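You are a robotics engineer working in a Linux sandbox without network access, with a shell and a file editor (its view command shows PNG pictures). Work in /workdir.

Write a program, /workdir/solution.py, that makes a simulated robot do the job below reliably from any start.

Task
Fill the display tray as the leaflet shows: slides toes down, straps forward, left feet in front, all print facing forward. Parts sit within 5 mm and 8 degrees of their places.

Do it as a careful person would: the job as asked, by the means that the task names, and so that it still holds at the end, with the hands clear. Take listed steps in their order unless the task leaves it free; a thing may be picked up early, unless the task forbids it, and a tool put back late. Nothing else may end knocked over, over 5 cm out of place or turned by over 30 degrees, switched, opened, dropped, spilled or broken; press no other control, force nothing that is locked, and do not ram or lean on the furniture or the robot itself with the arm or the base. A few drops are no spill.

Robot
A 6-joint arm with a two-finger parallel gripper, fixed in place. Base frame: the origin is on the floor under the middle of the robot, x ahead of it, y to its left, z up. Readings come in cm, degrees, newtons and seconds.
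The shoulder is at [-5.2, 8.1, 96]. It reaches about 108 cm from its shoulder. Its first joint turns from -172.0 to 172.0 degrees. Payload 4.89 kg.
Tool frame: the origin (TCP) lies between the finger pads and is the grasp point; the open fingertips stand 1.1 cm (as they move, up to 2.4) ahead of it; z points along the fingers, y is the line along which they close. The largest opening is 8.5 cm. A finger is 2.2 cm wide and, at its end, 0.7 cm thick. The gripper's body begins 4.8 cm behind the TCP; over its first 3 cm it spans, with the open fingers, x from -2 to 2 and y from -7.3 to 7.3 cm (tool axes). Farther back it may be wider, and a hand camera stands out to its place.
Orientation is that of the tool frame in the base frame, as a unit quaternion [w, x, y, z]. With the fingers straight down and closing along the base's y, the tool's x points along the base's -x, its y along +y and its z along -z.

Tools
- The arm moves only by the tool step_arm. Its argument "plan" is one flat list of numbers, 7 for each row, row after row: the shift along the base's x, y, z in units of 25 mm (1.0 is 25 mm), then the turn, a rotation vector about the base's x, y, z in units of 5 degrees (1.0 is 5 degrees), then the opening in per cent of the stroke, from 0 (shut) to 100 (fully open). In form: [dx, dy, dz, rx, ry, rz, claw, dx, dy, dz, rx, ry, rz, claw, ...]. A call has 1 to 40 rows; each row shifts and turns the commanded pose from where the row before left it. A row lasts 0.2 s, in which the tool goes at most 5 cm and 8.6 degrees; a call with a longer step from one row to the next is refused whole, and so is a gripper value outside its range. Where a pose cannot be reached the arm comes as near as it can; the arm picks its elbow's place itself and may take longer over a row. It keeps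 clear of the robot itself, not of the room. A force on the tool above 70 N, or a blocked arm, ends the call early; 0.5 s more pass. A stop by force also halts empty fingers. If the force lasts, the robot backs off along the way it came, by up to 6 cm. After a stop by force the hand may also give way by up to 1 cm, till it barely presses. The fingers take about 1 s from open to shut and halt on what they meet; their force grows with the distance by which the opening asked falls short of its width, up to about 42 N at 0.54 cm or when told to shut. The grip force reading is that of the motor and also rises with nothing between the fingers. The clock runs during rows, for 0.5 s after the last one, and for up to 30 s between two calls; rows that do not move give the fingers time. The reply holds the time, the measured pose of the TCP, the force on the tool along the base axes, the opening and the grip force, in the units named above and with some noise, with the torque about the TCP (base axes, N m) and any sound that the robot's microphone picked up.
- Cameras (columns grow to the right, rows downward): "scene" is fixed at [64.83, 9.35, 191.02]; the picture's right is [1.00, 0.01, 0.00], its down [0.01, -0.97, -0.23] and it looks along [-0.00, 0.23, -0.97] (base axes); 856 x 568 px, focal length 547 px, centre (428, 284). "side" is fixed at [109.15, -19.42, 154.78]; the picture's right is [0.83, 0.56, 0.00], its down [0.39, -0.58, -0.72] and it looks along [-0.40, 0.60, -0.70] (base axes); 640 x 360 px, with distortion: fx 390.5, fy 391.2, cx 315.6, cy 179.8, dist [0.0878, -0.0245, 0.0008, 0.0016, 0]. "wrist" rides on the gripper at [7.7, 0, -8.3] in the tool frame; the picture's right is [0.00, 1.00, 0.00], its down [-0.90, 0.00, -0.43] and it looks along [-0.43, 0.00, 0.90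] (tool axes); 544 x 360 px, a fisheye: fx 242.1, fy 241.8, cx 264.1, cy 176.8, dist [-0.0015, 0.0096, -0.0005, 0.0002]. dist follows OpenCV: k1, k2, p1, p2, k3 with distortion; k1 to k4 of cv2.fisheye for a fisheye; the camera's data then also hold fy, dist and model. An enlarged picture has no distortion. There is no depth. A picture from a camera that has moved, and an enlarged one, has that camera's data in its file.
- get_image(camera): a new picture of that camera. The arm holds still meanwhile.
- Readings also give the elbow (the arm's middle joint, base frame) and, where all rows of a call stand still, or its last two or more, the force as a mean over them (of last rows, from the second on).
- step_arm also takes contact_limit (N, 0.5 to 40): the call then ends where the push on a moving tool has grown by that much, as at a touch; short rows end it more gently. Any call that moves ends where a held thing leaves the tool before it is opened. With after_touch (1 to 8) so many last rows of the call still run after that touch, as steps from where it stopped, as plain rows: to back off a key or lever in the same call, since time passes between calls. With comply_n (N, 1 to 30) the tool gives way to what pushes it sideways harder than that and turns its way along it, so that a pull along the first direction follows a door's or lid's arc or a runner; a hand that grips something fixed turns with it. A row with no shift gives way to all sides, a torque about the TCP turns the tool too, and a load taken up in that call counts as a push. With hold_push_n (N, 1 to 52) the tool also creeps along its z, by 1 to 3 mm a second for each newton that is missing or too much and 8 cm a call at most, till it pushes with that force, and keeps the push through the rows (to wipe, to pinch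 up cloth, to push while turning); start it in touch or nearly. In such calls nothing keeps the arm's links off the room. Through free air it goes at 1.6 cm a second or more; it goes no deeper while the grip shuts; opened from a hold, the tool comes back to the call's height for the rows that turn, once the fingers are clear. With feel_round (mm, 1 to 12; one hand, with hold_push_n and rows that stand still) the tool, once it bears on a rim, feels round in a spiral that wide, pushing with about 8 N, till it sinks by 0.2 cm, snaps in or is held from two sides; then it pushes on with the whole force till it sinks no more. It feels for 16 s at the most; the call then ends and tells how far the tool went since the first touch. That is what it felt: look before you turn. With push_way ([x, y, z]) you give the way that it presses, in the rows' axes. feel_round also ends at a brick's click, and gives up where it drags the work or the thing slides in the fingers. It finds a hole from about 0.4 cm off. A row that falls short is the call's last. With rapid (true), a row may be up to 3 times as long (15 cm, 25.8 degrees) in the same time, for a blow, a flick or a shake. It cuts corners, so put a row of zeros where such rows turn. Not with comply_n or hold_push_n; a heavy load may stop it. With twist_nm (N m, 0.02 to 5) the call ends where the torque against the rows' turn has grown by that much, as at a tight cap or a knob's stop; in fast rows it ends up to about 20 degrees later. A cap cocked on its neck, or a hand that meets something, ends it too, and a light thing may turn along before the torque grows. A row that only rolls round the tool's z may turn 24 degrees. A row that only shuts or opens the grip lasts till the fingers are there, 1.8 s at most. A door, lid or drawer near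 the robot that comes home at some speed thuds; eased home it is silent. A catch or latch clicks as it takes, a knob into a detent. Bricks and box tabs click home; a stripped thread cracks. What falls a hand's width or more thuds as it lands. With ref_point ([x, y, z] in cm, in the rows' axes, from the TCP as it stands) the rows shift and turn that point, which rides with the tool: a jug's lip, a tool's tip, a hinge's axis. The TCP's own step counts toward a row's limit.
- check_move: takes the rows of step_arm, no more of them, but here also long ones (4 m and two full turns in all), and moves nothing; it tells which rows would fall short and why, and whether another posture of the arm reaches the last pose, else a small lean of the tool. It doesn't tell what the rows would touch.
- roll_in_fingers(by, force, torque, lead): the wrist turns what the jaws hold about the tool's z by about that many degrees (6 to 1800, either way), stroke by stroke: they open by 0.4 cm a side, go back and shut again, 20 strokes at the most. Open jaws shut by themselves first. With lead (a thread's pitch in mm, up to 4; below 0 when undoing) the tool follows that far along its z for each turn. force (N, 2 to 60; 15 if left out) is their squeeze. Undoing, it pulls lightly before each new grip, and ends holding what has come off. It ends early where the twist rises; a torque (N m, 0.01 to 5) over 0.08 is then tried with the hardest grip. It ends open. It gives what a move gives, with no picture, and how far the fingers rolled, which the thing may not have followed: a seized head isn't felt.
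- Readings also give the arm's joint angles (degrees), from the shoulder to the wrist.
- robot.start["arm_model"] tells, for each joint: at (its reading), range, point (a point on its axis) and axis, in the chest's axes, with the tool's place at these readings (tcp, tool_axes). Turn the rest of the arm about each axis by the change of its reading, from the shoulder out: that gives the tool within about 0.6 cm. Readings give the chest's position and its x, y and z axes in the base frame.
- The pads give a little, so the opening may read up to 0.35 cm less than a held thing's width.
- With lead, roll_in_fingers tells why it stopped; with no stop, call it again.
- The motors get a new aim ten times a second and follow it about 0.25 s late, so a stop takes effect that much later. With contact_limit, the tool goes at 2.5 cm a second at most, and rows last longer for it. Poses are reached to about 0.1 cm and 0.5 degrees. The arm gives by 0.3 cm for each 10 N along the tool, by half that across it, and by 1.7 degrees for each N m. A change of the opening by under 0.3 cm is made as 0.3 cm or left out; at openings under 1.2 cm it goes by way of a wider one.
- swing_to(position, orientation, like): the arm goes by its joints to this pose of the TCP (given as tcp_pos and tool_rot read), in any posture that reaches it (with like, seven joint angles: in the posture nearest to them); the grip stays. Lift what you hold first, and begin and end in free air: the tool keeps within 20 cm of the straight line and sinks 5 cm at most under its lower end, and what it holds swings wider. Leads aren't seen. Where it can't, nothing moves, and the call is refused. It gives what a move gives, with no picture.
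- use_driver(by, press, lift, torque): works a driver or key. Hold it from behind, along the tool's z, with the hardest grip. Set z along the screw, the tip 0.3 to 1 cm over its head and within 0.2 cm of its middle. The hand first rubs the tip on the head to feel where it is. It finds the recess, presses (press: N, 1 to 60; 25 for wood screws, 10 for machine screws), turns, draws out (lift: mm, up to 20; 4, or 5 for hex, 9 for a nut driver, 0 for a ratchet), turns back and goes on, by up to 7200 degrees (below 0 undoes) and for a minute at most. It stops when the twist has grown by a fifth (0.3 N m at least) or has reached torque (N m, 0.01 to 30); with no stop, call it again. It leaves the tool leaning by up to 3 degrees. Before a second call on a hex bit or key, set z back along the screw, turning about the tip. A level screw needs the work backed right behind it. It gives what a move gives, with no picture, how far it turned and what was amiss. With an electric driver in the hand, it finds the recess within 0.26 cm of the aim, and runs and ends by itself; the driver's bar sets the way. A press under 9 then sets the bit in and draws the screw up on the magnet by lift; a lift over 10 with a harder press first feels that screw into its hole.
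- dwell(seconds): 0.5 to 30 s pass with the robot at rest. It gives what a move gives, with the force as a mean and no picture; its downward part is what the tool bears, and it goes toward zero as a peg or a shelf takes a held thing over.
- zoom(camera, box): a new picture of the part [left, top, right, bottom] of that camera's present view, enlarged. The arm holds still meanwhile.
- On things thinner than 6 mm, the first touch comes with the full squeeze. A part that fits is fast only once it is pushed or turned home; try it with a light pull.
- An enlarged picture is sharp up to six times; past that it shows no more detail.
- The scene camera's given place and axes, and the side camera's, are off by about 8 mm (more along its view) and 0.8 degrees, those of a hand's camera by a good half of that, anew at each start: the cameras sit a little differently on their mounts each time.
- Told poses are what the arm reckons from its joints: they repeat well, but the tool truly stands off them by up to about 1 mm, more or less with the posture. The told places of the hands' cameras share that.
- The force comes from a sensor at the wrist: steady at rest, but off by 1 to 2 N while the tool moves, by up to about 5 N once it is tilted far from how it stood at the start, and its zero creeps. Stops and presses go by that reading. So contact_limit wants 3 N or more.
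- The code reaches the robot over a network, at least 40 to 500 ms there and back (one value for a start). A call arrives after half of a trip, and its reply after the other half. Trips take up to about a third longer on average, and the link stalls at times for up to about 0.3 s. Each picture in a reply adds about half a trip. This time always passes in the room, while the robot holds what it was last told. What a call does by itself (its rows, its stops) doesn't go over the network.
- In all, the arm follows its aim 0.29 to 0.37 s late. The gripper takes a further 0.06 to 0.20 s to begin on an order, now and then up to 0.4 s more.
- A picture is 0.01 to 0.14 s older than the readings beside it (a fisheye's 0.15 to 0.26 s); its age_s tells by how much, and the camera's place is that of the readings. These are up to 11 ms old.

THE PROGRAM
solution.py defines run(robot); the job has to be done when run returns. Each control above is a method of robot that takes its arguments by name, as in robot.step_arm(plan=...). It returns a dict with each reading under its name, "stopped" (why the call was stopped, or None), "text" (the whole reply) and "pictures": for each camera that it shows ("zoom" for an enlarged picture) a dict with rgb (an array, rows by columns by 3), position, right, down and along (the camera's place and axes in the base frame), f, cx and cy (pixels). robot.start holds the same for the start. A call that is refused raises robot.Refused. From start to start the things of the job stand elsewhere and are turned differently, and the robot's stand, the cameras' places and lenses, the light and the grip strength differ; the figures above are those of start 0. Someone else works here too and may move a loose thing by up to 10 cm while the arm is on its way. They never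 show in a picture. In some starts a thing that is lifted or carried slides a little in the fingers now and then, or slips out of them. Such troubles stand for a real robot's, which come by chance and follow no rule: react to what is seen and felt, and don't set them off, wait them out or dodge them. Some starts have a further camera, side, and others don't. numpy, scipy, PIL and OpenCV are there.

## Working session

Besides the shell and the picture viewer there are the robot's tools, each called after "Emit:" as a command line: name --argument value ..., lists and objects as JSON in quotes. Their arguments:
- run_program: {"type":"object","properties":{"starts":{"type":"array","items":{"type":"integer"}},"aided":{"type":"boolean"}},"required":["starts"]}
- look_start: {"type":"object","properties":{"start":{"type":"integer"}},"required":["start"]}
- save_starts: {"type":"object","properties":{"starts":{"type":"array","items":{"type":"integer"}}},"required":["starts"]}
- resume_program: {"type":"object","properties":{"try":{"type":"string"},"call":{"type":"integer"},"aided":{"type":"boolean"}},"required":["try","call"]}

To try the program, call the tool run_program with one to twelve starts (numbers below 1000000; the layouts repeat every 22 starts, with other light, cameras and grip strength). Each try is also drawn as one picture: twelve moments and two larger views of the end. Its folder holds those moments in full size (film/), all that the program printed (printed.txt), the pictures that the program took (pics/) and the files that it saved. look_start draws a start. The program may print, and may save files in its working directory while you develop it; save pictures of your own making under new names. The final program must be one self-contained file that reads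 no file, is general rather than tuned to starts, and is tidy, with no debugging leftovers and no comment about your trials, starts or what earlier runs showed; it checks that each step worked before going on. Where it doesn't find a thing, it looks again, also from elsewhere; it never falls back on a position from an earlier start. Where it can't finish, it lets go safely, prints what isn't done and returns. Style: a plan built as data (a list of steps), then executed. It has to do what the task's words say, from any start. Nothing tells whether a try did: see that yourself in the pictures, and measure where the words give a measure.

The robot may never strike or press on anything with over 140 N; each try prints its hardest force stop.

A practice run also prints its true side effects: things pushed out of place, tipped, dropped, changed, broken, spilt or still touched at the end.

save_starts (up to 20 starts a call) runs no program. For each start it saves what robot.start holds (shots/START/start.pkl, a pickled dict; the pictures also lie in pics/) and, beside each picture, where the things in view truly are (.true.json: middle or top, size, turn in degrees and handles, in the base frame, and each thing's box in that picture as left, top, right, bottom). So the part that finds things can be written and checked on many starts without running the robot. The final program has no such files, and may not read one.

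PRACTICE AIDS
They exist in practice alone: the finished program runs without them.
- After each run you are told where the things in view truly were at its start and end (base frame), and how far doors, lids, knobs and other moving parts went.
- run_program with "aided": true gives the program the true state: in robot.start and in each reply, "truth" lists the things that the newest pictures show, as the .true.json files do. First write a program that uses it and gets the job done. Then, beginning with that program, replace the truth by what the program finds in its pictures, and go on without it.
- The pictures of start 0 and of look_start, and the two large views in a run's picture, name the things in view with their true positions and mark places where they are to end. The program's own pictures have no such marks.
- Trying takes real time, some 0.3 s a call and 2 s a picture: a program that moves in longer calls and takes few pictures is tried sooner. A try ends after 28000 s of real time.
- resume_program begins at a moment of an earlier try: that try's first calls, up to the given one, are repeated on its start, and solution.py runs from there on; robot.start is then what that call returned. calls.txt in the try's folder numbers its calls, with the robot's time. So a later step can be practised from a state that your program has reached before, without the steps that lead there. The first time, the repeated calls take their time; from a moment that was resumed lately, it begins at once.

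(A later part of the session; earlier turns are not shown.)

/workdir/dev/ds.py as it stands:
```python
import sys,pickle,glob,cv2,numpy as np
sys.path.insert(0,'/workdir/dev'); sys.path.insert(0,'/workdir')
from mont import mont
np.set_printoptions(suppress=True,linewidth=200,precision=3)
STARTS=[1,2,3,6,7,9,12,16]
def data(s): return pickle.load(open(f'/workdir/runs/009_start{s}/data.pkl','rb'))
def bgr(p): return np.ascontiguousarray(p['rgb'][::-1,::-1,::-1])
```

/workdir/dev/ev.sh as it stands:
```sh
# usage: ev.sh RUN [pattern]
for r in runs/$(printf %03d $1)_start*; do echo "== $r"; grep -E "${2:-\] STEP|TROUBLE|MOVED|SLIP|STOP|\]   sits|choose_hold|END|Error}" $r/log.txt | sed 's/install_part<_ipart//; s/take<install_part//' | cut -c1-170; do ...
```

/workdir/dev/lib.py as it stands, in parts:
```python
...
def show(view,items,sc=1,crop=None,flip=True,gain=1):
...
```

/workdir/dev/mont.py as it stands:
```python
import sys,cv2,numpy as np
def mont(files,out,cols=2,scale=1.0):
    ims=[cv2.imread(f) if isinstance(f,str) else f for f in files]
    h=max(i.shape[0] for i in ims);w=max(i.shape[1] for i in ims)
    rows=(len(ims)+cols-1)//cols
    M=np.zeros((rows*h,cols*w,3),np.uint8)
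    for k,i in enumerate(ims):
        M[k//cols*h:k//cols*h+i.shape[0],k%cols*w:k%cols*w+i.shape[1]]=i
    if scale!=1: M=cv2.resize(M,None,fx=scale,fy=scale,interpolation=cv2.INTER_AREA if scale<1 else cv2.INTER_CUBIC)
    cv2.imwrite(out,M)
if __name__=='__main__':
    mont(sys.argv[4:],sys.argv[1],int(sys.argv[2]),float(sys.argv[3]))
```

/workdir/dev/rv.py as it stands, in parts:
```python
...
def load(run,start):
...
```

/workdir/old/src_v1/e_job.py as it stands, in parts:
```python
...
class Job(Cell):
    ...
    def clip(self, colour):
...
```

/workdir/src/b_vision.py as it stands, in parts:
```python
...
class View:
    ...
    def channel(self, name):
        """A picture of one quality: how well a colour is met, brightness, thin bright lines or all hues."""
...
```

```bash
cd /workdir && sh dev/ev.sh 17 "TROUBLE|MOVED|SLIP|SHORT|sits.*False|END|Error|left the" | cut -c1-190 | head -90
```

```text
== runs/017_start0
[150 322s]    MOVED pink right-foo [ 98.1  31.1  76.4 108.    0. ] from [ 91.7  37.1  76.4 102.    0. ]
[150 322s] TROUBLE ('the pink right slide has moved',) 
[522 1174s] END cpu 52
== runs/017_start10
[447 1048s]   sits  purple clip False err [-0.05  0.    0.61 -0.   -0.45  0.  ] true None []
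[450 1057s] TROUBLE ('the fingers met something over the purple clip',) 
[456 1070s] TROUBLE ('the fingers met something over the purple clip',) 
[462 1083s] TROUBLE ('the fingers met something over the purple clip',) 
[468 1096s] TROUBLE ('the fingers met something over the purple clip',) 
[474 1109s] TROUBLE ('the fingers met something over the purple clip',) 
[477 1115s] TROUBLE ('purple clip: the fingers met something over the purple clip',) 
[478 1118s] END cpu 40
== runs/017_start11
[242 553s]   sits  orange right slide False err [ 0.67 -0.13  0.03  3.63 -0.38  4.82] true [2.6  2.55 7.9 ] (179, 88)
[504 1147s] END cpu 43
== runs/017_start12
[497 1161s] END cpu 42
== runs/017_start2
[241 559s]    MOVED pink left-foot [ 25.7  77.6  76.4 -56.    0. ] from [ 22.2  71.9  76.4 -50.    0. ]
[241 559s] TROUBLE ('the pink left slide has moved',) 
[417 980s]   sits  orange clip False err [-0.03  0.    0.7   0.   -0.25  0.  ] true [ 3.37 -5.89  9.5 ] (0, 2)
[423 994s] TROUBLE ('the fingers missed the orange clip',) 
[432 1013s] TROUBLE ('the fingers missed the orange clip',) 
[441 1032s] TROUBLE ('the fingers missed the orange clip',) 
[450 1051s] TROUBLE ('the fingers missed the orange clip',) 
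[459 1070s] TROUBLE ('the fingers missed the orange clip',) 
[462 1076s] TROUBLE ('orange clip: the fingers missed the orange clip',) 
[463 1078s] END cpu 39
== runs/017_start4
[101 194s]    SLIP middle short divider [-2.51 -0.11  4.93 -0.36] [-2.75 -0.09  5.56 -0.41]
[117 232s] TROUBLE ('the middle short divider catches on its way in',) feed<put
[145 290s] TROUBLE ('the middle short divider catches on its way in',) feed<put
[175 351s] TROUBLE ('the middle short divider catches on its way in',) feed<put
[208 410s] TROUBLE ('the middle short divider catches on its way in',) feed<put
[220 425s]    MOVED display tray [ 48.9  69.8  79.6 -43.    0. ] from [ 48.   68.6  79.6 -42.    0. ]
[220 425s]    SLIP middle short divider [-2.96 -0.04  5.34  2.73] [-3.58 -0.1   4.48 15.65]
[227 436s]    SLIP middle short divider [-3.58 -0.1   4.48 15.65] [-3.82 -0.08  4.14 19.98]
[233 446s]    SLIP middle short divider [-3.82 -0.08  4.14 19.98] [-3.91 -0.06  3.86 23.84]
[239 457s] TROUBLE ('the middle short divider catches on its way in',) feed<put
[267 496s] TROUBLE ('the tray is not to be found',) find<recover
[271 507s] END cpu 19
== runs/017_start8
[340 796s]    SLIP orange left slide [ 4.52 -0.03  5.06  0.95] [ 4.31 -0.1   5.03  1.14]
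[497 1105s] END cpu 37
== runs/017_start9
[43 96s]    STOP row  6: the held thing left the tool; the commanded pose is now the me [-0.3, 0.7, -0.5] w 0.0
[43 96s] TROUBLE ('the arm did not get through (stopped in row 6: the held thing left the tool; the commanded pose is now the measured one)',) go<take
[62 135s]    STOP row  3: the held thing left the tool; the commanded pose is now the me [0.0, 0.2, 0.2] w 0.0
[65 140s]    SLIP long divider [ 4.43 -0.    4.66 -0.46] [ 4.48  0.02  6.55 22.88]
[105 208s] TROUBLE ('the long divider catches on its way in',) feed<put
[165 330s] TROUBLE ('the long divider is not to be found',) find<take
[224 450s] TROUBLE ('the long divider is not to be found',) find<take
[283 570s] TROUBLE ('the long divider is not to be found',) find<take
[342 687s] TROUBLE ('the long divider is not to be found',) find<take
[345 694s] TROUBLE ('long divider: the long divider is not to be found',) 
[346 697s] END cpu 48
```

```bash
cd /workdir && sed -n '/STEP middle short/,$p' runs/017_start4/log.txt | cut -c1-170 | head -50; echo; sed -n '/STEP long/,$p' runs/017_start9/log.txt | cut -c1-170 | head -60
```

```text
[82 155s] STEP middle short divider
[86 166s]   scan examine<find line [(0.54, [74.8, 36.0], 25)]
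[86 166s]   fit examine<find [30, 31] [ 0.04 -0.01  0.    0.    0.   -0.14] 0.99
[88 168s]   fit take<install_part [32] [0.01 0.07 0.   0.   0.   0.07] 0.99
[89 171s]   lower take<install_part left -0.02 off [-0.03  0.    0.02 -0.05  0.22  0.27] F [-0.11 -0.43  0.  ] w 1.75
[91 174s]   grip take<install_part 0.0 -> 0.33
[94 180s]    held short divide centre err [ 0.03 -0.11  0.03] tilt err 0
[94 180s]   fit track<align [33] [-0.07  0.16  0.    0.    0.   -0.01] 0.35
[94 180s]   fit track<align [33] [-0.08 -0.03  0.    0.    0.   -0.03] 0.82
[94 180s]   fit track<align [33] [-0.01 -0.19  0.    0.    0.   -0.02] 0.82
[94 180s]   fit align<feed [33] [-0.    0.06 -0.    0.    0.   -0.06] 1.0
[99 191s]    STOP row  touch [-0.3, -0.8, -0.4] w 0.28
[99 191s]   lower feed<put left 0.66 off [ 0.11 -0.   -0.66  0.3  -0.12  0.  ] F [-0.3 -0.8 -0.4] w 0.28
[101 194s]    SLIP middle short divider [-2.51 -0.11  4.93 -0.36] [-2.75 -0.09  5.56 -0.41]
[101 194s]    held short divide centre err [ 0.27 -0.16 -0.6 ] tilt err 0
[101 194s]   fit track<align [34] [ 0.02  0.31  0.    0.    0.   -0.01] 0.35
[101 194s]   fit track<align [34] [0.02 0.13 0.   0.   0.   0.02] 0.84
[101 194s]   fit track<align [34] [ 0.01 -0.17  0.    0.    0.    0.01] 0.85
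[101 194s]   fit align<feed [34] [-0.    0.01 -0.   -0.    0.    0.05] 0.98
[106 205s]    STOP row  touch [0.1, -0.9, 1.5] w 0.28
[106 205s]   lower feed<put left 0.62 off [-0.02 -0.02 -0.62  0.19 -0.16 -0.03] F [ 0.1 -0.9  1.5] w 0.28
[108 209s]    truth display tray [ 46.2  67.   79.6 -45.    0. ] from [ 46.   66.8  79.6 -45.    0. ]
[108 209s]    truth long divider [ 45.9  66.7  79.1 -45.    0. ] from [ 45.7  66.5  79.1 -45.    0. ]
[108 209s]    held short divide centre err [ 0.2  -0.12 -0.61] tilt err 0
[108 209s]   fit track<align [35] [0.01 0.37 0.   0.   0.   0.14] 0.41
[108 209s]   fit track<align [35] [0.02 0.2  0.   0.   0.   0.15] 0.87
[108 209s]   fit track<align [35] [ 0.02 -0.16  0.    0.    0.    0.03] 0.88
[108 209s]   fit align<feed [35] [-0.   -0.01 -0.   -0.    0.    0.02] 0.98
[111 217s]    STOP row  touch [-0.2, -0.3, 0.1] w 0.28
[111 217s]   lower feed<put left 0.65 off [-0.04 -0.01 -0.65 -0.15  0.07  0.11] F [-0.2 -0.3  0.1] w 0.28
[113 220s]    held short divide centre err [ 0.28 -0.16 -0.57] tilt err 0
[113 220s]   fit track<align [36] [0.   0.26 0.   0.   0.   0.07] 0.36
[113 220s]   fit track<align [36] [-0.01  0.07  0.    0.    0.    0.05] 0.87
[113 220s]   fit track<align [36] [-0.01 -0.19  0.    0.    0.   -0.02] 0.87
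[113 220s]   fit align<feed [36] [-0.   -0.   -0.   -0.    0.    0.01] 0.96
[116 229s]    STOP row  touch [0.1, 0.1, 0.5] w 0.28
[116 229s]   lower feed<put left 0.65 off [ 0.05  0.02 -0.65  0.04 -0.1  -0.21] F [0.1 0.1 0.5] w 0.28
[117 232s] TROUBLE ('the middle short divider catches on its way in',) feed<put
[118 233s]   grip recover<install_part 0.0 -> 0.28
[121 237s]    truth display tray [ 46.5  67.2  79.6 -44.    0. ] from [ 46.2  67.   79.6 -45.    0. ]
[121 237s]    truth long divider [ 46.2  67.   79.1 -44.    0. ] from [ 45.9  66.7  79.1 -45.    0. ]
[121 237s]    held short divide centre err [ 0.17 -0.12 -0.54] tilt err 0
[121 237s]   fit track<find [37] [0.09 0.29 0.   0.   0.   0.44] 0.92
[121 237s]   fit track<find [37] [0.07 0.3  0.   0.   0.   0.48] 0.96
[121 237s]   fit track<find [37] [-0.01  0.01  0.    0.    0.    0.04] 0.96
[123 239s]    held short divide centre err [ 0.25 -0.1  -0.59] tilt err 0
[123 239s]   fit track<align [38] [-0.06  0.16  0.    0.    0.    0.03] 0.41
[123 239s]   fit track<align [38] [-0.04 -0.    0.    0.    0.   -0.05] 0.85
[123 239s]   fit track<align [38] [ 0.02 -0.16  0.    0.    0.   -0.07] 0.86
[123 239s]   fit align<feed [38] [-0.   -0.   -0.   -0.    0.    0.02] 0.96

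[33 74s] STEP long divider
[37 82s]   scan examine<find line [(0.7, [46.9, 46.8], -39)]
[37 82s]   fit examine<find [17, 18] [-0.41  0.02  0.    0.    0.   -0.19] 0.89
[39 87s]   fit take<install_part [19] [ 0.    0.02  0.    0.    0.   -0.05] 0.97
[40 91s]   lower take<install_part left 0.01 off [-0.02  0.02 -0.01  0.15  0.07  0.05] F [0.05 0.37 0.55] w 2.48
[42 94s]   grip take<install_part 0.0 -> 0.32
[43 96s]    STOP row  6: the held thing left the tool; the commanded pose is now the me [-0.3, 0.7, -0.5] w 0.0
[43 96s] TROUBLE ('the arm did not get through (stopped in row 6: the held thing left the tool; the commanded pose is now the measured one)',) go<take
[44 98s]   grip recover<install_part 0.0 -> 0.0
[47 104s]   fit track<find [20] [ 0.01 -0.01  0.    0.    0.    0.04] 0.91
[47 104s]   fit track<find [20] [ 0.   -0.01  0.    0.    0.    0.03] 0.7
[47 104s]   fit track<find [20] [-0.   -0.    0.    0.    0.   -0.01] 0.7
[51 112s]   scan examine<find line [(0.59, [47.4, 46.4], -39)]
[51 112s]   fit examine<find [21, 22] [0.15 0.06 0.   0.   0.   0.22] 0.66
[53 117s]   fit take<install_part [23] [-0.   -0.    0.    0.    0.   -0.07] 0.99
[54 121s]   lower take<install_part left -0.02 off [0.01 0.03 0.02 0.08 0.22 0.16] F [-0.21  0.29  0.34] w 2.53
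[56 124s]   grip take<install_part 0.0 -> 0.32
[59 130s]    held long divider centre err [-1.05 -0.    0.01] tilt err 0
[59 130s]   fit track<align [24] [0.02 0.05 0.   0.   0.   0.03] 0.93
[59 130s]   fit track<align [24] [-0.02  0.02  0.    0.    0.   -0.02] 0.82
[59 130s]   fit track<align [24] [-0.04 -0.02  0.    0.    0.   -0.04] 0.82
[59 130s]   fit align<feed [24] [ 0.    0.06  0.    0.    0.   -0.03] 0.85
[62 135s]    STOP row  3: the held thing left the tool; the commanded pose is now the me [0.0, 0.2, 0.2] w 0.0
[64 140s]   lower feed<put left 0.03 off [ 0.02  0.02 -0.03 -0.11  0.04 -0.15] F [-0.15  0.41  0.35] w 0.0
[65 140s]    SLIP long divider [ 4.43 -0.    4.66 -0.46] [ 4.48  0.02  6.55 22.88]
[65 140s]    held long divider centre err [-1.1  -0.05 -1.89] tilt err 23
[65 140s]   fit track<align [25] [-0.    0.04  0.    0.    0.    0.06] 1.0
[65 140s]   fit track<align [25] [-0.    0.03  0.    0.    0.    0.01] 0.96
[65 140s]   fit track<align [25] [-0.   -0.01  0.    0.    0.   -0.04] 0.95
[65 140s]   fit align<feed [25] [-0.   -0.01 -0.    0.   -0.   -0.02] 0.68
[70 149s]    STOP row  touch [0.6, 0.0, 1.0] w 0.0
[70 149s]   lower feed<put left 6.29 off [-0.   -0.01 -6.29 -0.11  0.04  0.36] F [0.6 0.  1. ] w 0.0
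[72 151s]   fit track<align [26] [0.05 0.02 0.   0.   0.   0.02] 0.95
[72 151s]   fit track<align [26] [ 0.01 -0.01  0.    0.    0.   -0.03] 0.91
[72 151s]   fit track<align [26] [-0.04 -0.03  0.    0.    0.   -0.04] 0.91
[72 151s]   fit align<feed [26] [-0.   -0.06 -0.    0.    0.   -0.37] 0.88
[74 157s]   lower feed<put left 0.03 off [-0.01  0.03 -0.03 -0.11  0.04 -0.17] F [-0.11  0.41  0.29] w 0.0
[75 157s]    held long divider centre err [-1.14 -0.07 -1.88] tilt err 23
[75 157s]   fit track<align [27] [-0.    0.06  0.    0.    0.    0.07] 1.0
[75 157s]   fit track<align [27] [-0.    0.04  0.    0.    0.    0.  ] 0.95
[75 157s]   fit track<align [27] [-0.   -0.01  0.    0.    0.   -0.06] 0.96
[75 157s]   fit align<feed [27] [-0.   -0.01  0.    0.   -0.   -0.06] 0.7
[79 164s]    STOP row  touch [-0.1, -0.1, 1.3] w 0.0
[79 164s]   lower feed<put left 6.26 off [-0.    0.04 -6.26 -0.11  0.04 -0.11] F [-0.1 -0.1  1.3] w 0.0
[81 166s]   fit track<align [28] [ 0.05 -0.01  0.    0.    0.    0.07] 0.96
[81 166s]   fit track<align [28] [ 0.   -0.04  0.    0.    0.    0.03] 0.92
[81 166s]   fit track<align [28] [-0.05 -0.03  0.    0.    0.   -0.04] 0.92
[81 166s]   fit align<feed [28] [-0.   -0.08 -0.   -0.   -0.   -0.55] 0.9
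[85 175s]   lower feed<put left -0.02 off [-0.    0.06  0.02 -0.07  0.15  0.  ] F [-0.22  0.35  0.31] w 0.0
[86 175s]    held long divider centre err [-1.06 -0.09 -1.84] tilt err 23
[86 175s]   fit track<align [29] [0.   0.06 0.   0.   0.   0.02] 1.0
[86 175s]   fit track<align [29] [ 0.    0.05  0.    0.    0.   -0.04] 0.96
[86 175s]   fit track<align [29] [-0.   -0.01  0.    0.    0.   -0.06] 0.96
[86 175s]   fit align<feed [29] [ 0.    0.02  0.   -0.    0.   -0.35] 0.72
[91 184s]    STOP row  touch [0.0, -0.1, 1.2] w 0.0
[91 184s]   lower feed<put left 6.29 off [-0.    0.06 -6.29 -0.07  0.15  0.31] F [ 0.  -0.1  1.2] w 0.0
[93 186s]   fit track<align [30] [ 0.05 -0.01  0.    0.    0.    0.06] 0.96
[93 186s]   fit track<align [30] [-0.   -0.04  0.    0.    0.   -0.  ] 0.92
[93 186s]   fit track<align [30] [-0.05 -0.03  0.    0.    0.   -0.06] 0.92
[93 186s]   fit align<feed [30] [-0.   -0.06 -0.   -0.    0.   -0.37] 0.96
```

```bash
cd /workdir && cat dev/rv.py dev/lib.py dev/st.py; ls runs/017_start4 | head -30; ls runs/017_start4/film
```

```text
# usage: rv.py RUN START cols scale crop k k k ...   (views, with the overlays of the last fit using them)
exec(open('/workdir/dev/lib.py').read())
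import pickle
from mont import mont
def load(run,start):
    d=f'/workdir/runs/{int(run):03d}_start{start}'
    D=pickle.load(open(d+'/dev.pkl','rb')); fs=sorted(glob.glob(d+'/pics/*_zoom.png'),key=lambda f:int(f.split('/')[-1].split('_')[0]))
    fs=fs[len(fs)-len(D['views']):]
    cam=Camera(*D['cam'][:2]); sc=Camera(*D['cam'][2:])
    def view(k):
        m=D['views'][k]; pic=dict(m['pic'],rgb=cv2.imread(fs[k])[...,::-1])
        v=View(pic,sc) if m['tool'] is None else View(pic,cam,m['tool'],m['gap']); v.m=m; return v
    return D,view
if __name__=='__main__':
    run,start,cols,sc,crop=sys.argv[1:6]; D,view=load(run,start); ims=[]
    for a in sys.argv[6:]:
        plain=a.endswith('p'); k=int(a.rstrip('p')); v=view(k); items=[]; last={}
        for f in D['fits']:
            if k in f['views']: last[f['who']]=f
        for f in ([] if plain else last.values()):
            items.append((lambda eye,f=f:f['marks'][f['views'].index(k)],v.tool@f['pose'] if f['held'] else f['pose']))
        im=show(v,items,float(sc),int(crop) if items else None); cv2.putText(im,f"{k} n{v.m['n']}",(5,20),0,0.6,(0,255,255),2); ims.append(im)
    mont(ims,'/workdir/v/a.png',int(cols))
import sys,glob
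sys.path.insert(0,'/workdir/dev')
exec(''.join(open(f).read() for f in sorted(glob.glob('/workdir/src/[a-z]_*.py'))))
from ds import *
import json,time
def truth(s): return json.load(open(f'/workdir/shots/{s}/pics/000_scene.true.json'))['things']
def tpose(t,z=None): c=t['centre']; return shift(c[0],c[1],74 if z is None else c[2]+z)@turn(Z,t['yaw'])
def th(T,n): return [t for t in T if n in t['name']]
def diff(a,b): d=inv(b)@a; return np.r_[at(d),rotation_vector(d)].round(2)
def views(s,err=None):
    D=data(s); cam=Camera(); sc=Camera(); V={}
    for d in D: V.setdefault(d['tag'],[]).append(View(d['pic'],sc) if d['tag']=='scene' else View(d['pic'],cam,d['tool'],8.5))
    cam.balance(V['tray']); sc.balance(V['scene'])
    try: cam.error=np.load(f'/workdir/dev/he_{s}.npy') if err is None else err
    except FileNotFoundError: pass
    return V
def show(view,items,sc=1,crop=None,flip=True,gain=1):
    im=cv2.resize(np.clip(view.rgb[...,::-1]*gain*(.6+.4*view.free[...,None]),0,255).astype(np.uint8),None,fx=sc,fy=sc,interpolation=cv2.INTER_CUBIC); allp=[]
    for cues,pose in items:
        loc=inv(view.pose)@pose
        for k,(n,m) in enumerate(cues(at(inv(loc)))):
            for u,v in (view.pixels(apply(loc,m[:,:3]))+.5)*sc-.5:
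                if abs(u)<5000 and abs(v)<5000: cv2.circle(im,(int(u*16),int(v*16)),9,[(0,255,255),(255,255,0),(0,0,255)][k%3],-1,cv2.LINE_AA,4); allp.append((u,v))
    if crop:
        c=np.clip(np.median(allp,0),crop//2,np.array(im.shape[1::-1])-crop//2).astype(int); im=im[c[1]-crop//2:c[1]+crop//2,c[0]-crop//2:c[0]+crop//2]
    return np.ascontiguousarray(im[::-1,::-1]) if flip and view.tool is not None else im
exec(open('/workdir/dev/rv.py').read().split("if __name__")[0])
np.set_printoptions(suppress=True,precision=2,linewidth=200)
class FakeRobot:
    start=dict(tool_rot=[0,0,1,0],tcp_pos=[19,41,108],width=8.5,wrist_force=[0,0,0],stopped=None)
def state(run,start,n):
    D,view=load(run,start); S=pickle.load(open(f'/workdir/runs/{int(run):03d}_start{start}/state_{n:04d}.pkl','rb'))
    j=Job(FakeRobot())
    for t,(b,l) in zip([t for t in j.things if t is not j.leaflet or int(run)>15],S['things']): t.base=None if b is None else j.arm if b==-1 else [t for t in j.things if t is not j.leaflet or int(run)>15][b]; t.local=l
    j.wrist.error,j.wrist.gain=S['cam']; j.overview=[view(k) for k in S['overview']]
    return j,D,view
calls.txt
dev.pkl
film
film.png
log.txt
pics
printed.txt
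solution.py
state_0033.pkl
state_0059.pkl
state_0082.pkl
00_0s.png
01_28s.png
02_63s.png
03_84s.png
04_115s.png
05_146s.png
06_185s.png
07_232s.png
08_290s.png
09_342s.png
10_425s.png
11_507s.png
```

```bash
cd /workdir && sed -n '/STEP long/,/STEP middle/p' runs/017_start4/log.txt | cut -c1-170 | tail -32; python3 dev/rv.py 17 4 2 1.2 0 33p 34p 37p 39p
```

```text
[48 89s]    held long divider centre err [0.11 0.08 0.07] tilt err 1
[48 89s]   fit track<align [21] [-0.   -0.08  0.    0.    0.   -0.47] 0.95
[48 89s]   fit track<align [21] [-0.   -0.05  0.    0.    0.   -0.36] 1.0
[48 89s]   fit track<align [21] [-0.    0.02  0.    0.    0.    0.1 ] 1.0
[48 89s]   fit align<feed [21] [-0.    0.01  0.    0.    0.01  0.07] 0.89
[53 98s]   lower feed<put left 0.12 off [ 0.02 -0.01 -0.12 -0.22 -0.51  0.14] F [-0.53  0.06  2.15] w 0.28
[54 100s]   grip let_go<put 1.8 -> 1.8
[59 109s]   fit track<sits [22, 23] [-0.06  0.02  0.    0.    0.   -0.1 ] 0.81
[59 109s]   fit track<sits [22, 23] [-0.07 -0.03  0.    0.    0.   -0.01] 0.76
[59 109s]   fit track<sits [22, 23] [-0.   -0.05  0.    0.    0.    0.09] 0.76
[59 109s]   fit measure<sits [22, 23] [ 0.01  0.03 -0.12  1.2  -0.   -0.08] 0.89
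[59 109s]   sits install_part<_ipart long divider True err [ 0.01  0.03 -0.12  1.2  -0.   -0.08] true [ 0.13 -0.26  5.1 ] (0, 0)
[59 109s] STEP left short divider
[63 120s]   scan examine<find line [(0.63, [73.5, 39.1], 25)]
[63 120s]   fit examine<find [24, 25] [-0.07  0.03  0.    0.    0.   -0.18] 0.98
[65 122s]   fit take<install_part [26] [0.02 0.06 0.   0.   0.   0.05] 1.0
[66 125s]   lower take<install_part left 0.01 off [ 0.02  0.03 -0.01  0.19 -0.31  0.01] F [-0.07 -0.17 -0.04] w 1.8
[68 128s]   grip take<install_part 0.0 -> 0.28
[71 135s]    held short divide centre err [ 0.05 -0.05  0.  ] tilt err 0
[71 135s]   fit track<align [27] [0.05 0.17 0.   0.   0.   0.11] 0.38
[71 135s]   fit track<align [27] [0.07 0.06 0.   0.   0.   0.05] 0.88
[71 135s]   fit track<align [27] [ 0.02 -0.11  0.    0.    0.   -0.05] 0.87
[71 135s]   fit align<feed [27] [-0.    0.04 -0.    0.    0.    0.02] 0.98
[76 146s]   lower feed<put left 0.10 off [-0.01  0.04 -0.1   0.36  0.03 -0.12] F [ 0.26 -0.63  1.23] w 0.28
[77 148s]   grip let_go<put 1.8 -> 1.8
[80 152s]    truth display tray [ 46.   66.8  79.6 -45.    0. ] from [ 46.2  66.6  79.6 -45.    0. ]
[82 155s]   fit track<sits [28, 29] [-0.06  0.04  0.    0.    0.   -0.14] 0.74
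[82 155s]   fit track<sits [28, 29] [-0.05 -0.01  0.    0.    0.   -0.04] 0.92
[82 155s]   fit track<sits [28, 29] [ 0.01 -0.05  0.    0.    0.    0.1 ] 0.92
[82 155s]   fit measure<sits [28, 29] [ 0.07 -0.02  0.04 -0.49  0.18  0.34] 0.84
[82 155s]   sits install_part<_ipart left short divider True err [ 0.07 -0.02  0.04 -0.49  0.18  0.34] true [-6.6  -0.22  5.1 ] (90, 0)
[82 155s] STEP middle short divider
```

View /workdir/v/a.png

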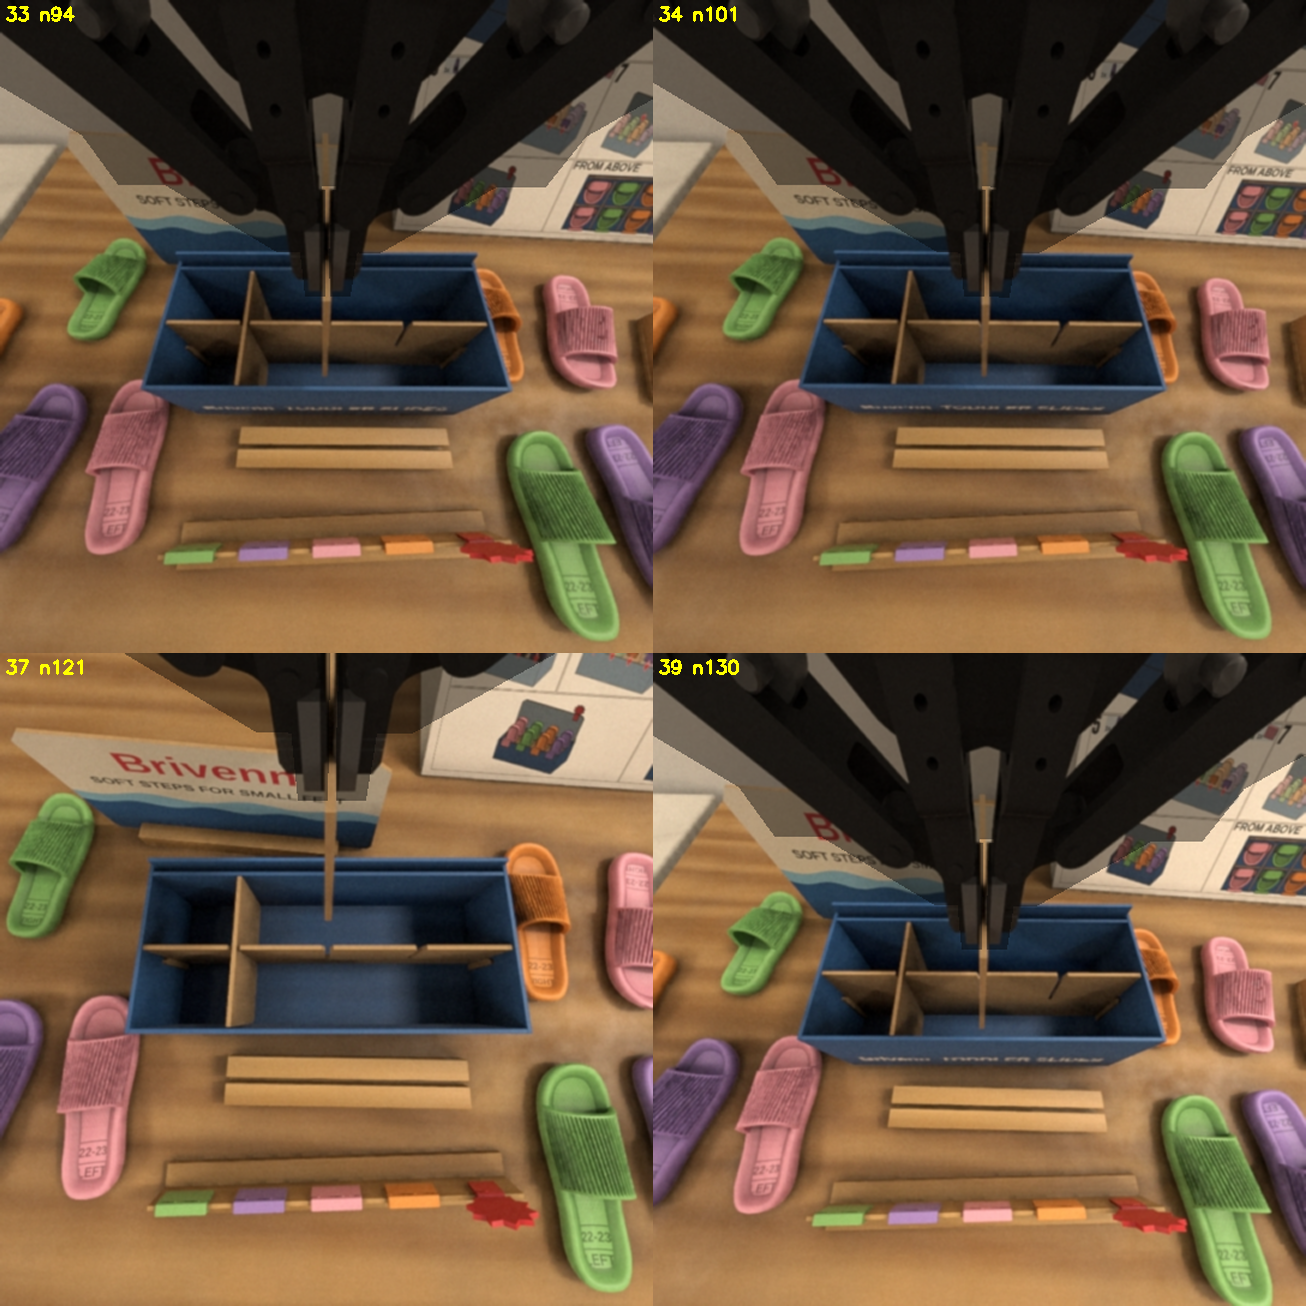

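```bash
cd /workdir && for r in runs/0{10,11,12,13,14,15,16,17}_start*; do [ -f $r/log.txt ] && { n=$(grep -c "STEP" $r/log.txt); echo "$r steps $n: $(grep -E 'SLIP|STOP.*left the' $r/log.txt | head -4 | sed 's/the held thing left.*/OUT/; s/  */ /g' | cut -c1-95 | tr '\n' '|')"; }; done; cat runs/017_start9/calls.txt | sed -n 40,64p | cut -c1-150
```

```text
runs/010_start1 steps 19: 
runs/010_start3 steps 13: 
runs/010_start5 steps 8: [130 296s] STOP stopped in row 3: OUT|[131 298s] STOP stopped in row 3: OUT|[158 362s] STOP stopped in row 6: OUT|
runs/011_start1 steps 4: 
runs/011_start3 steps 20: 
runs/011_start5 steps 8: [154 353s] STOP stopped in row 3: OUT|
runs/015_start1 steps 18: 
runs/015_start3 steps 16: 
runs/015_start5 steps 6: 
runs/016_start0 steps 18: 
runs/016_start15 steps 18: [309 637s] STOP row 8: OUT|
runs/016_start2 steps 3: 
runs/016_start5 steps 18: 
runs/016_start6 steps 18: 
runs/016_start7 steps 1: [44 81s] STOP row 7: OUT|
runs/017_start0 steps 18: 
runs/017_start10 steps 16: 
runs/017_start11 steps 18: 
runs/017_start12 steps 18: 
runs/017_start2 steps 15: 
runs/017_start4 steps 3: [101 194s] SLIP middle short divider [-2.51 -0.11 4.93 -0.36] [-2.75 -0.09 5.56 -0.41]|[220 425s] SLIP middle short divider [-2.96 -0.04 5.34 2.73] [-3.58 -0.1 4.48 15.65]|[227 436s] SLIP middle short divider [-3.58 -0.1 4.48 15.65] [-3.82 -0.08 4.14 19.98]|[233 446s] SLIP middle short divider [-3.82 -0.08 4.14 19.98] [-3.91 -0.06 3.86 23.84]|
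runs/017_start8 steps 18: [340 796s] SLIP orange left slide [ 4.52 -0.03 5.06 0.95] [ 4.31 -0.1 5.03 1.14]|
runs/017_start9 steps 1: [43 96s] STOP row 6: OUT|[62 135s] STOP row 3: OUT|[65 140s] SLIP long divider [ 4.43 -0. 4.66 -0.46] [ 4.48 0.02 6.55 22.88]|
40 90.8 s step_arm
41 92.4 s step_arm
42 94.2 s step_arm
43 96.1 s step_arm
44 97.5 s step_arm
45 99.6 s step_arm
46 103.7 s step_arm
47 104.1 s zoom
48 107.6 s step_arm
49 107.9 s zoom
50 111.8 s step_arm
51 112.1 s zoom
52 116.7 s step_arm
53 117.1 s zoom
54 120.8 s step_arm
55 122.4 s step_arm
56 124.2 s step_arm
57 126.5 s step_arm
58 129.7 s step_arm
59 130.1 s zoom
60 131.9 s step_arm
61 133.5 s step_arm
62 135.1 s step_arm
63 136.6 s step_arm
64 140.0 s step_arm
```

```bash
cd /workdir && python3 - <<'E'
exec(open('/workdir/dev/rv.py').read().split("if __name__")[0])
for run,st in ((16,7),(17,9),(17,4)):
    D,view=load(run,st)
    print(run,st,[(k,m['n']) for k,m in enumerate(D['views'])][-60::4])
E
grep -n "STOP.*left\|STEP" runs/016_start7/log.txt | cut -c1-100
```

```text
16 7 [(106, 222), (110, 231), (114, 239), (118, 247), (122, 255), (126, 263), (130, 271), (134, 279), (138, 288), (142, 296), (146, 304), (150, 312), (154, 320), (158, 328), (162, 336)]
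17 9 [(89, 224), (93, 233), (97, 241), (101, 249), (105, 257), (109, 265), (113, 273), (117, 281), (121, 290), (125, 298), (129, 306), (133, 314), (137, 322), (141, 330), (145, 338)]
17 4 [(10, 21), (14, 29), (18, 37), (22, 57), (26, 65), (30, 84), (34, 101), (38, 123), (42, 149), (46, 169), (50, 195), (54, 220), (58, 245), (62, 253), (66, 261)]
44:[33 60s] STEP long divider
50:[44 81s]    STOP row  7: the held thing left the tool; the commanded pose is now the me [0.1, -0.
```

```bash
cd /workdir && python3 - <<'E'
exec(open('/workdir/dev/rv.py').read().split("if __name__")[0])
ims=[]
for run,st,ks in ((16,7,(20,21)),(17,9,(35,36)),(17,4,(62,63))):
    D,view=load(run,st)
    for k in ks:
        v=view(k); im=show(v,[],0.8); cv2.putText(im,f"{run}/{st} {k} n{v.m['n']}",(5,20),0,0.6,(0,255,255),2); ims.append(im)
mont(ims,'/workdir/v/a.png',3)
E
```

```text
(no output)
```

View /workdir/v/a.png

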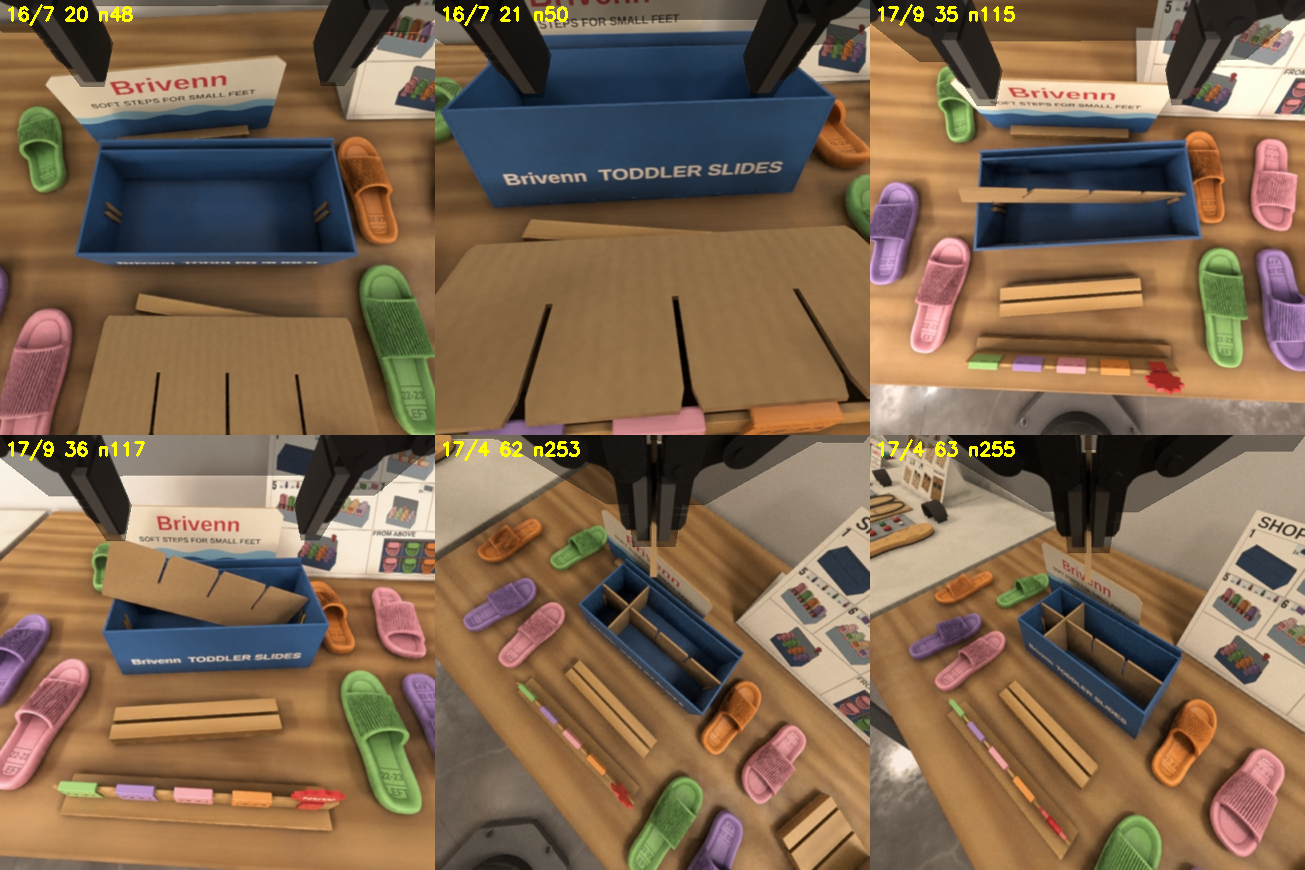

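```bash
cd /workdir && python3 - <<'E'
exec(open('/workdir/dev/rv.py').read().split("if __name__")[0])
ims=[]
for run,st,ks in ((16,7,(20,21)),(17,9,(35,36)),(17,4,(62,)),(17,0,(6,))):
    D,view=load(run,st)
    for k in ks:
        v=view(k); L=np.log(cv2.GaussianBlur(v.rgb,(0,0),1.5)*v.camera.gain+2)
        a=L[...,0]-L[...,1]; b=L[...,2]-L[...,1]
        h=a/(a-b+1e-6)
        im=cv2.applyColorMap(np.uint8(np.clip((h-0.30)/0.16,0,1)*255),cv2.COLORMAP_JET)*(v.channel('wood')>.5)[...,None]
        ims.append(cv2.resize(np.uint8(im[::-1,::-1]),None,fx=.8,fy=.8))
mont(ims,'/workdir/v/a.png',3)
E
tail -32 runs/017_start4/log.txt | cut -c1-150
```

```text
[243 462s]   fit track<find [57] [-0.01  0.02  0.    0.    0.    0.07] 0.29
[247 467s]   scan find<recover blue [(0.31, [55.1, 70.4], -83), (0.29, [54.1, 67.5], -89)]
[247 467s]   fit find<recover [58, 59] [-0.83  0.33  0.    0.    0.    0.36] 0.06
[249 470s]   fit track<find [60] [-0.08 -0.03  0.    0.    0.   -0.07] 0.07
[249 470s]   fit track<find [60] [ 0.01 -0.09  0.    0.    0.    0.42] 0.05
[249 470s]   fit track<find [60] [-0.   -0.1   0.    0.    0.    0.27] 0.05
[249 470s]   fit find<recover [58, 59] [ 1.64 -0.32  0.    0.    0.   -5.21] 0.06
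[251 472s]   fit track<find [61] [-0.06 -0.14  0.    0.    0.    0.23] 0.03
[251 472s]   fit track<find [61] [ 0.03 -0.04  0.    0.    0.    0.01] 0.04
[251 472s]   fit track<find [61] [ 0.04 -0.15  0.    0.    0.   -0.09] 0.05
[255 479s]   scan find<recover blue [(0.35, [55.6, 74.5], -47), (0.33, [55.3, 70.6], -77)]
[255 479s]   fit find<recover [62, 63] [0.37 1.82 0.   0.   0.   1.92] 0.07
[257 482s]   fit track<find [64] [-0.03 -0.11  0.    0.    0.   -0.19] 0.03
[257 482s]   fit track<find [64] [0.01 0.18 0.   0.   0.   0.  ] 0.05
[257 482s]   fit track<find [64] [-0.04  0.04  0.    0.    0.    0.06] 0.02
[257 482s]   fit find<recover [62, 63] [-0.85 -0.38  0.    0.    0.    0.37] 0.04
[259 485s]   fit track<find [65] [ 0.03 -0.11  0.    0.    0.    0.02] 0.04
[259 485s]   fit track<find [65] [-0.02 -0.05  0.    0.    0.    0.21] 0.05
[259 485s]   fit track<find [65] [ 0.    0.01  0.    0.    0.   -0.01] 0.04
[263 490s]   scan find<recover blue [(0.34, [54.1, 75.7], -43), (0.34, [59.7, 70.8], -41)]
[263 490s]   fit find<recover [66, 67] [ 0.32  0.63  0.    0.    0.   -3.9 ] 0.1
[265 494s]   fit track<find [68] [-0.24 -0.07  0.    0.    0.    3.02] 0.28
[265 494s]   fit track<find [68] [-0.1   0.05  0.    0.    0.    0.48] 0.09
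[265 494s]   fit track<find [68] [-0.02  0.03  0.    0.    0.    0.13] 0.13
[265 494s]   fit find<recover [66, 67] [ 0.42  1.71  0.    0.    0.   -1.43] 0.15
[267 496s]   fit track<find [69] [ 0.02 -0.07  0.    0.    0.   -0.2 ] 0.01
[267 496s]   fit track<find [69] [ 0.05 -0.05  0.    0.    0.    0.2 ] 0.05
[267 496s]   fit track<find [69] [ 0.08 -0.01  0.    0.    0.    0.2 ] 0.05
[267 496s] TROUBLE ('the tray is not to be found',) find<recover
[269 502s]   lower give_up<run left 0.05 off [ 0.01  0.02 -0.05  0.    0.    0.  ] F [ 0.68 -0.68  0.42] w 0.28
[270 504s]   grip give_up<run 8.5 -> 8.53
[271 507s] END cpu 19
```

View /workdir/v/a.png

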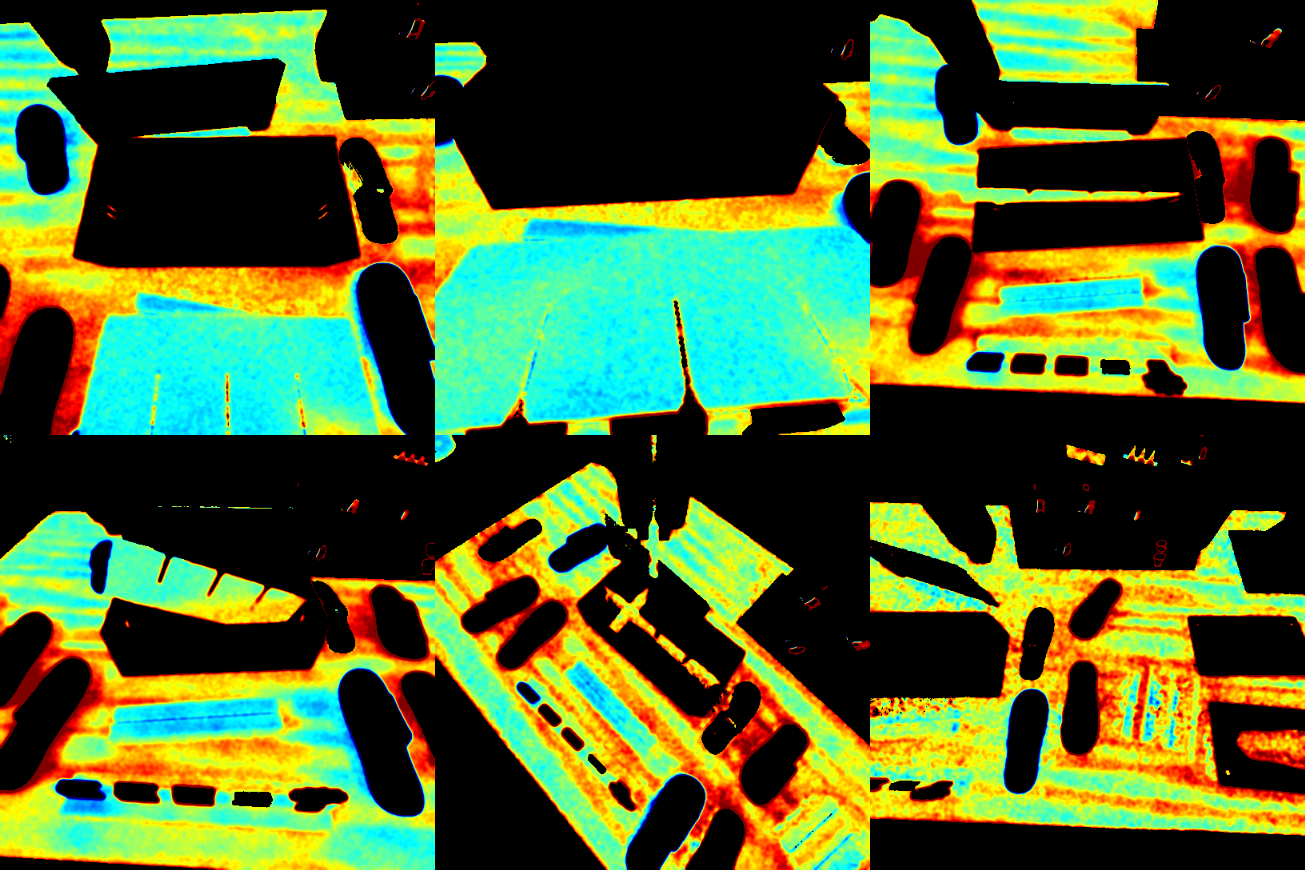

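```bash
cd /workdir && grep -h "fit measure" runs/017_start2/log.txt | tail -3; grep -h "fit measure" runs/017_start10/log.txt | tail -4; python3 - <<'E'
exec(open('/workdir/dev/rv.py').read().split("if __name__")[0])
ims=[]
for run,st,n in ((17,2,417),(17,10,447)):
    D,view=load(run,st)
    f=[f for f in D['fits'] if f['n']==n and 'measure' in f['who']][0]
    v=view(f['views'][0])
    ims.append(show(v,[(lambda eye:f['marks'][0],f['pose'])],3,420))
    col=f['marks'][0][0][0]
    v.rgb=np.dstack([v.channel(col)*255]*3)
    ims.append(show(v,[(lambda eye:f['marks'][0],f['pose'])],3,420))
mont(ims,'/workdir/v/a.png',4)
E
```

```text
[373 894s]   fit measure<sits [114] [ 0.02  0.    0.02  0.   -0.15  0.  ] 1.0
[395 937s]   fit measure<sits [120] [-0.14  0.    0.09 -0.   -0.58 -0.  ] 1.0
[417 980s]   fit measure<sits [126] [-0.03  0.    0.7   0.   -0.25  0.  ] 1.0
[383 918s]   fit measure<sits [118] [ 0.01  0.    0.08 -0.    0.29 -0.  ] 1.0
[405 962s]   fit measure<sits [124] [ 0.12  0.   -0.01  0.   -0.57 -0.  ] 1.0
[425 1005s]   fit measure<sits [130] [-0.02  0.    0.15  0.    0.17  0.  ] 1.0
[447 1048s]   fit measure<sits [136] [-0.05  0.    0.61 -0.   -0.45  0.  ] 1.0
```

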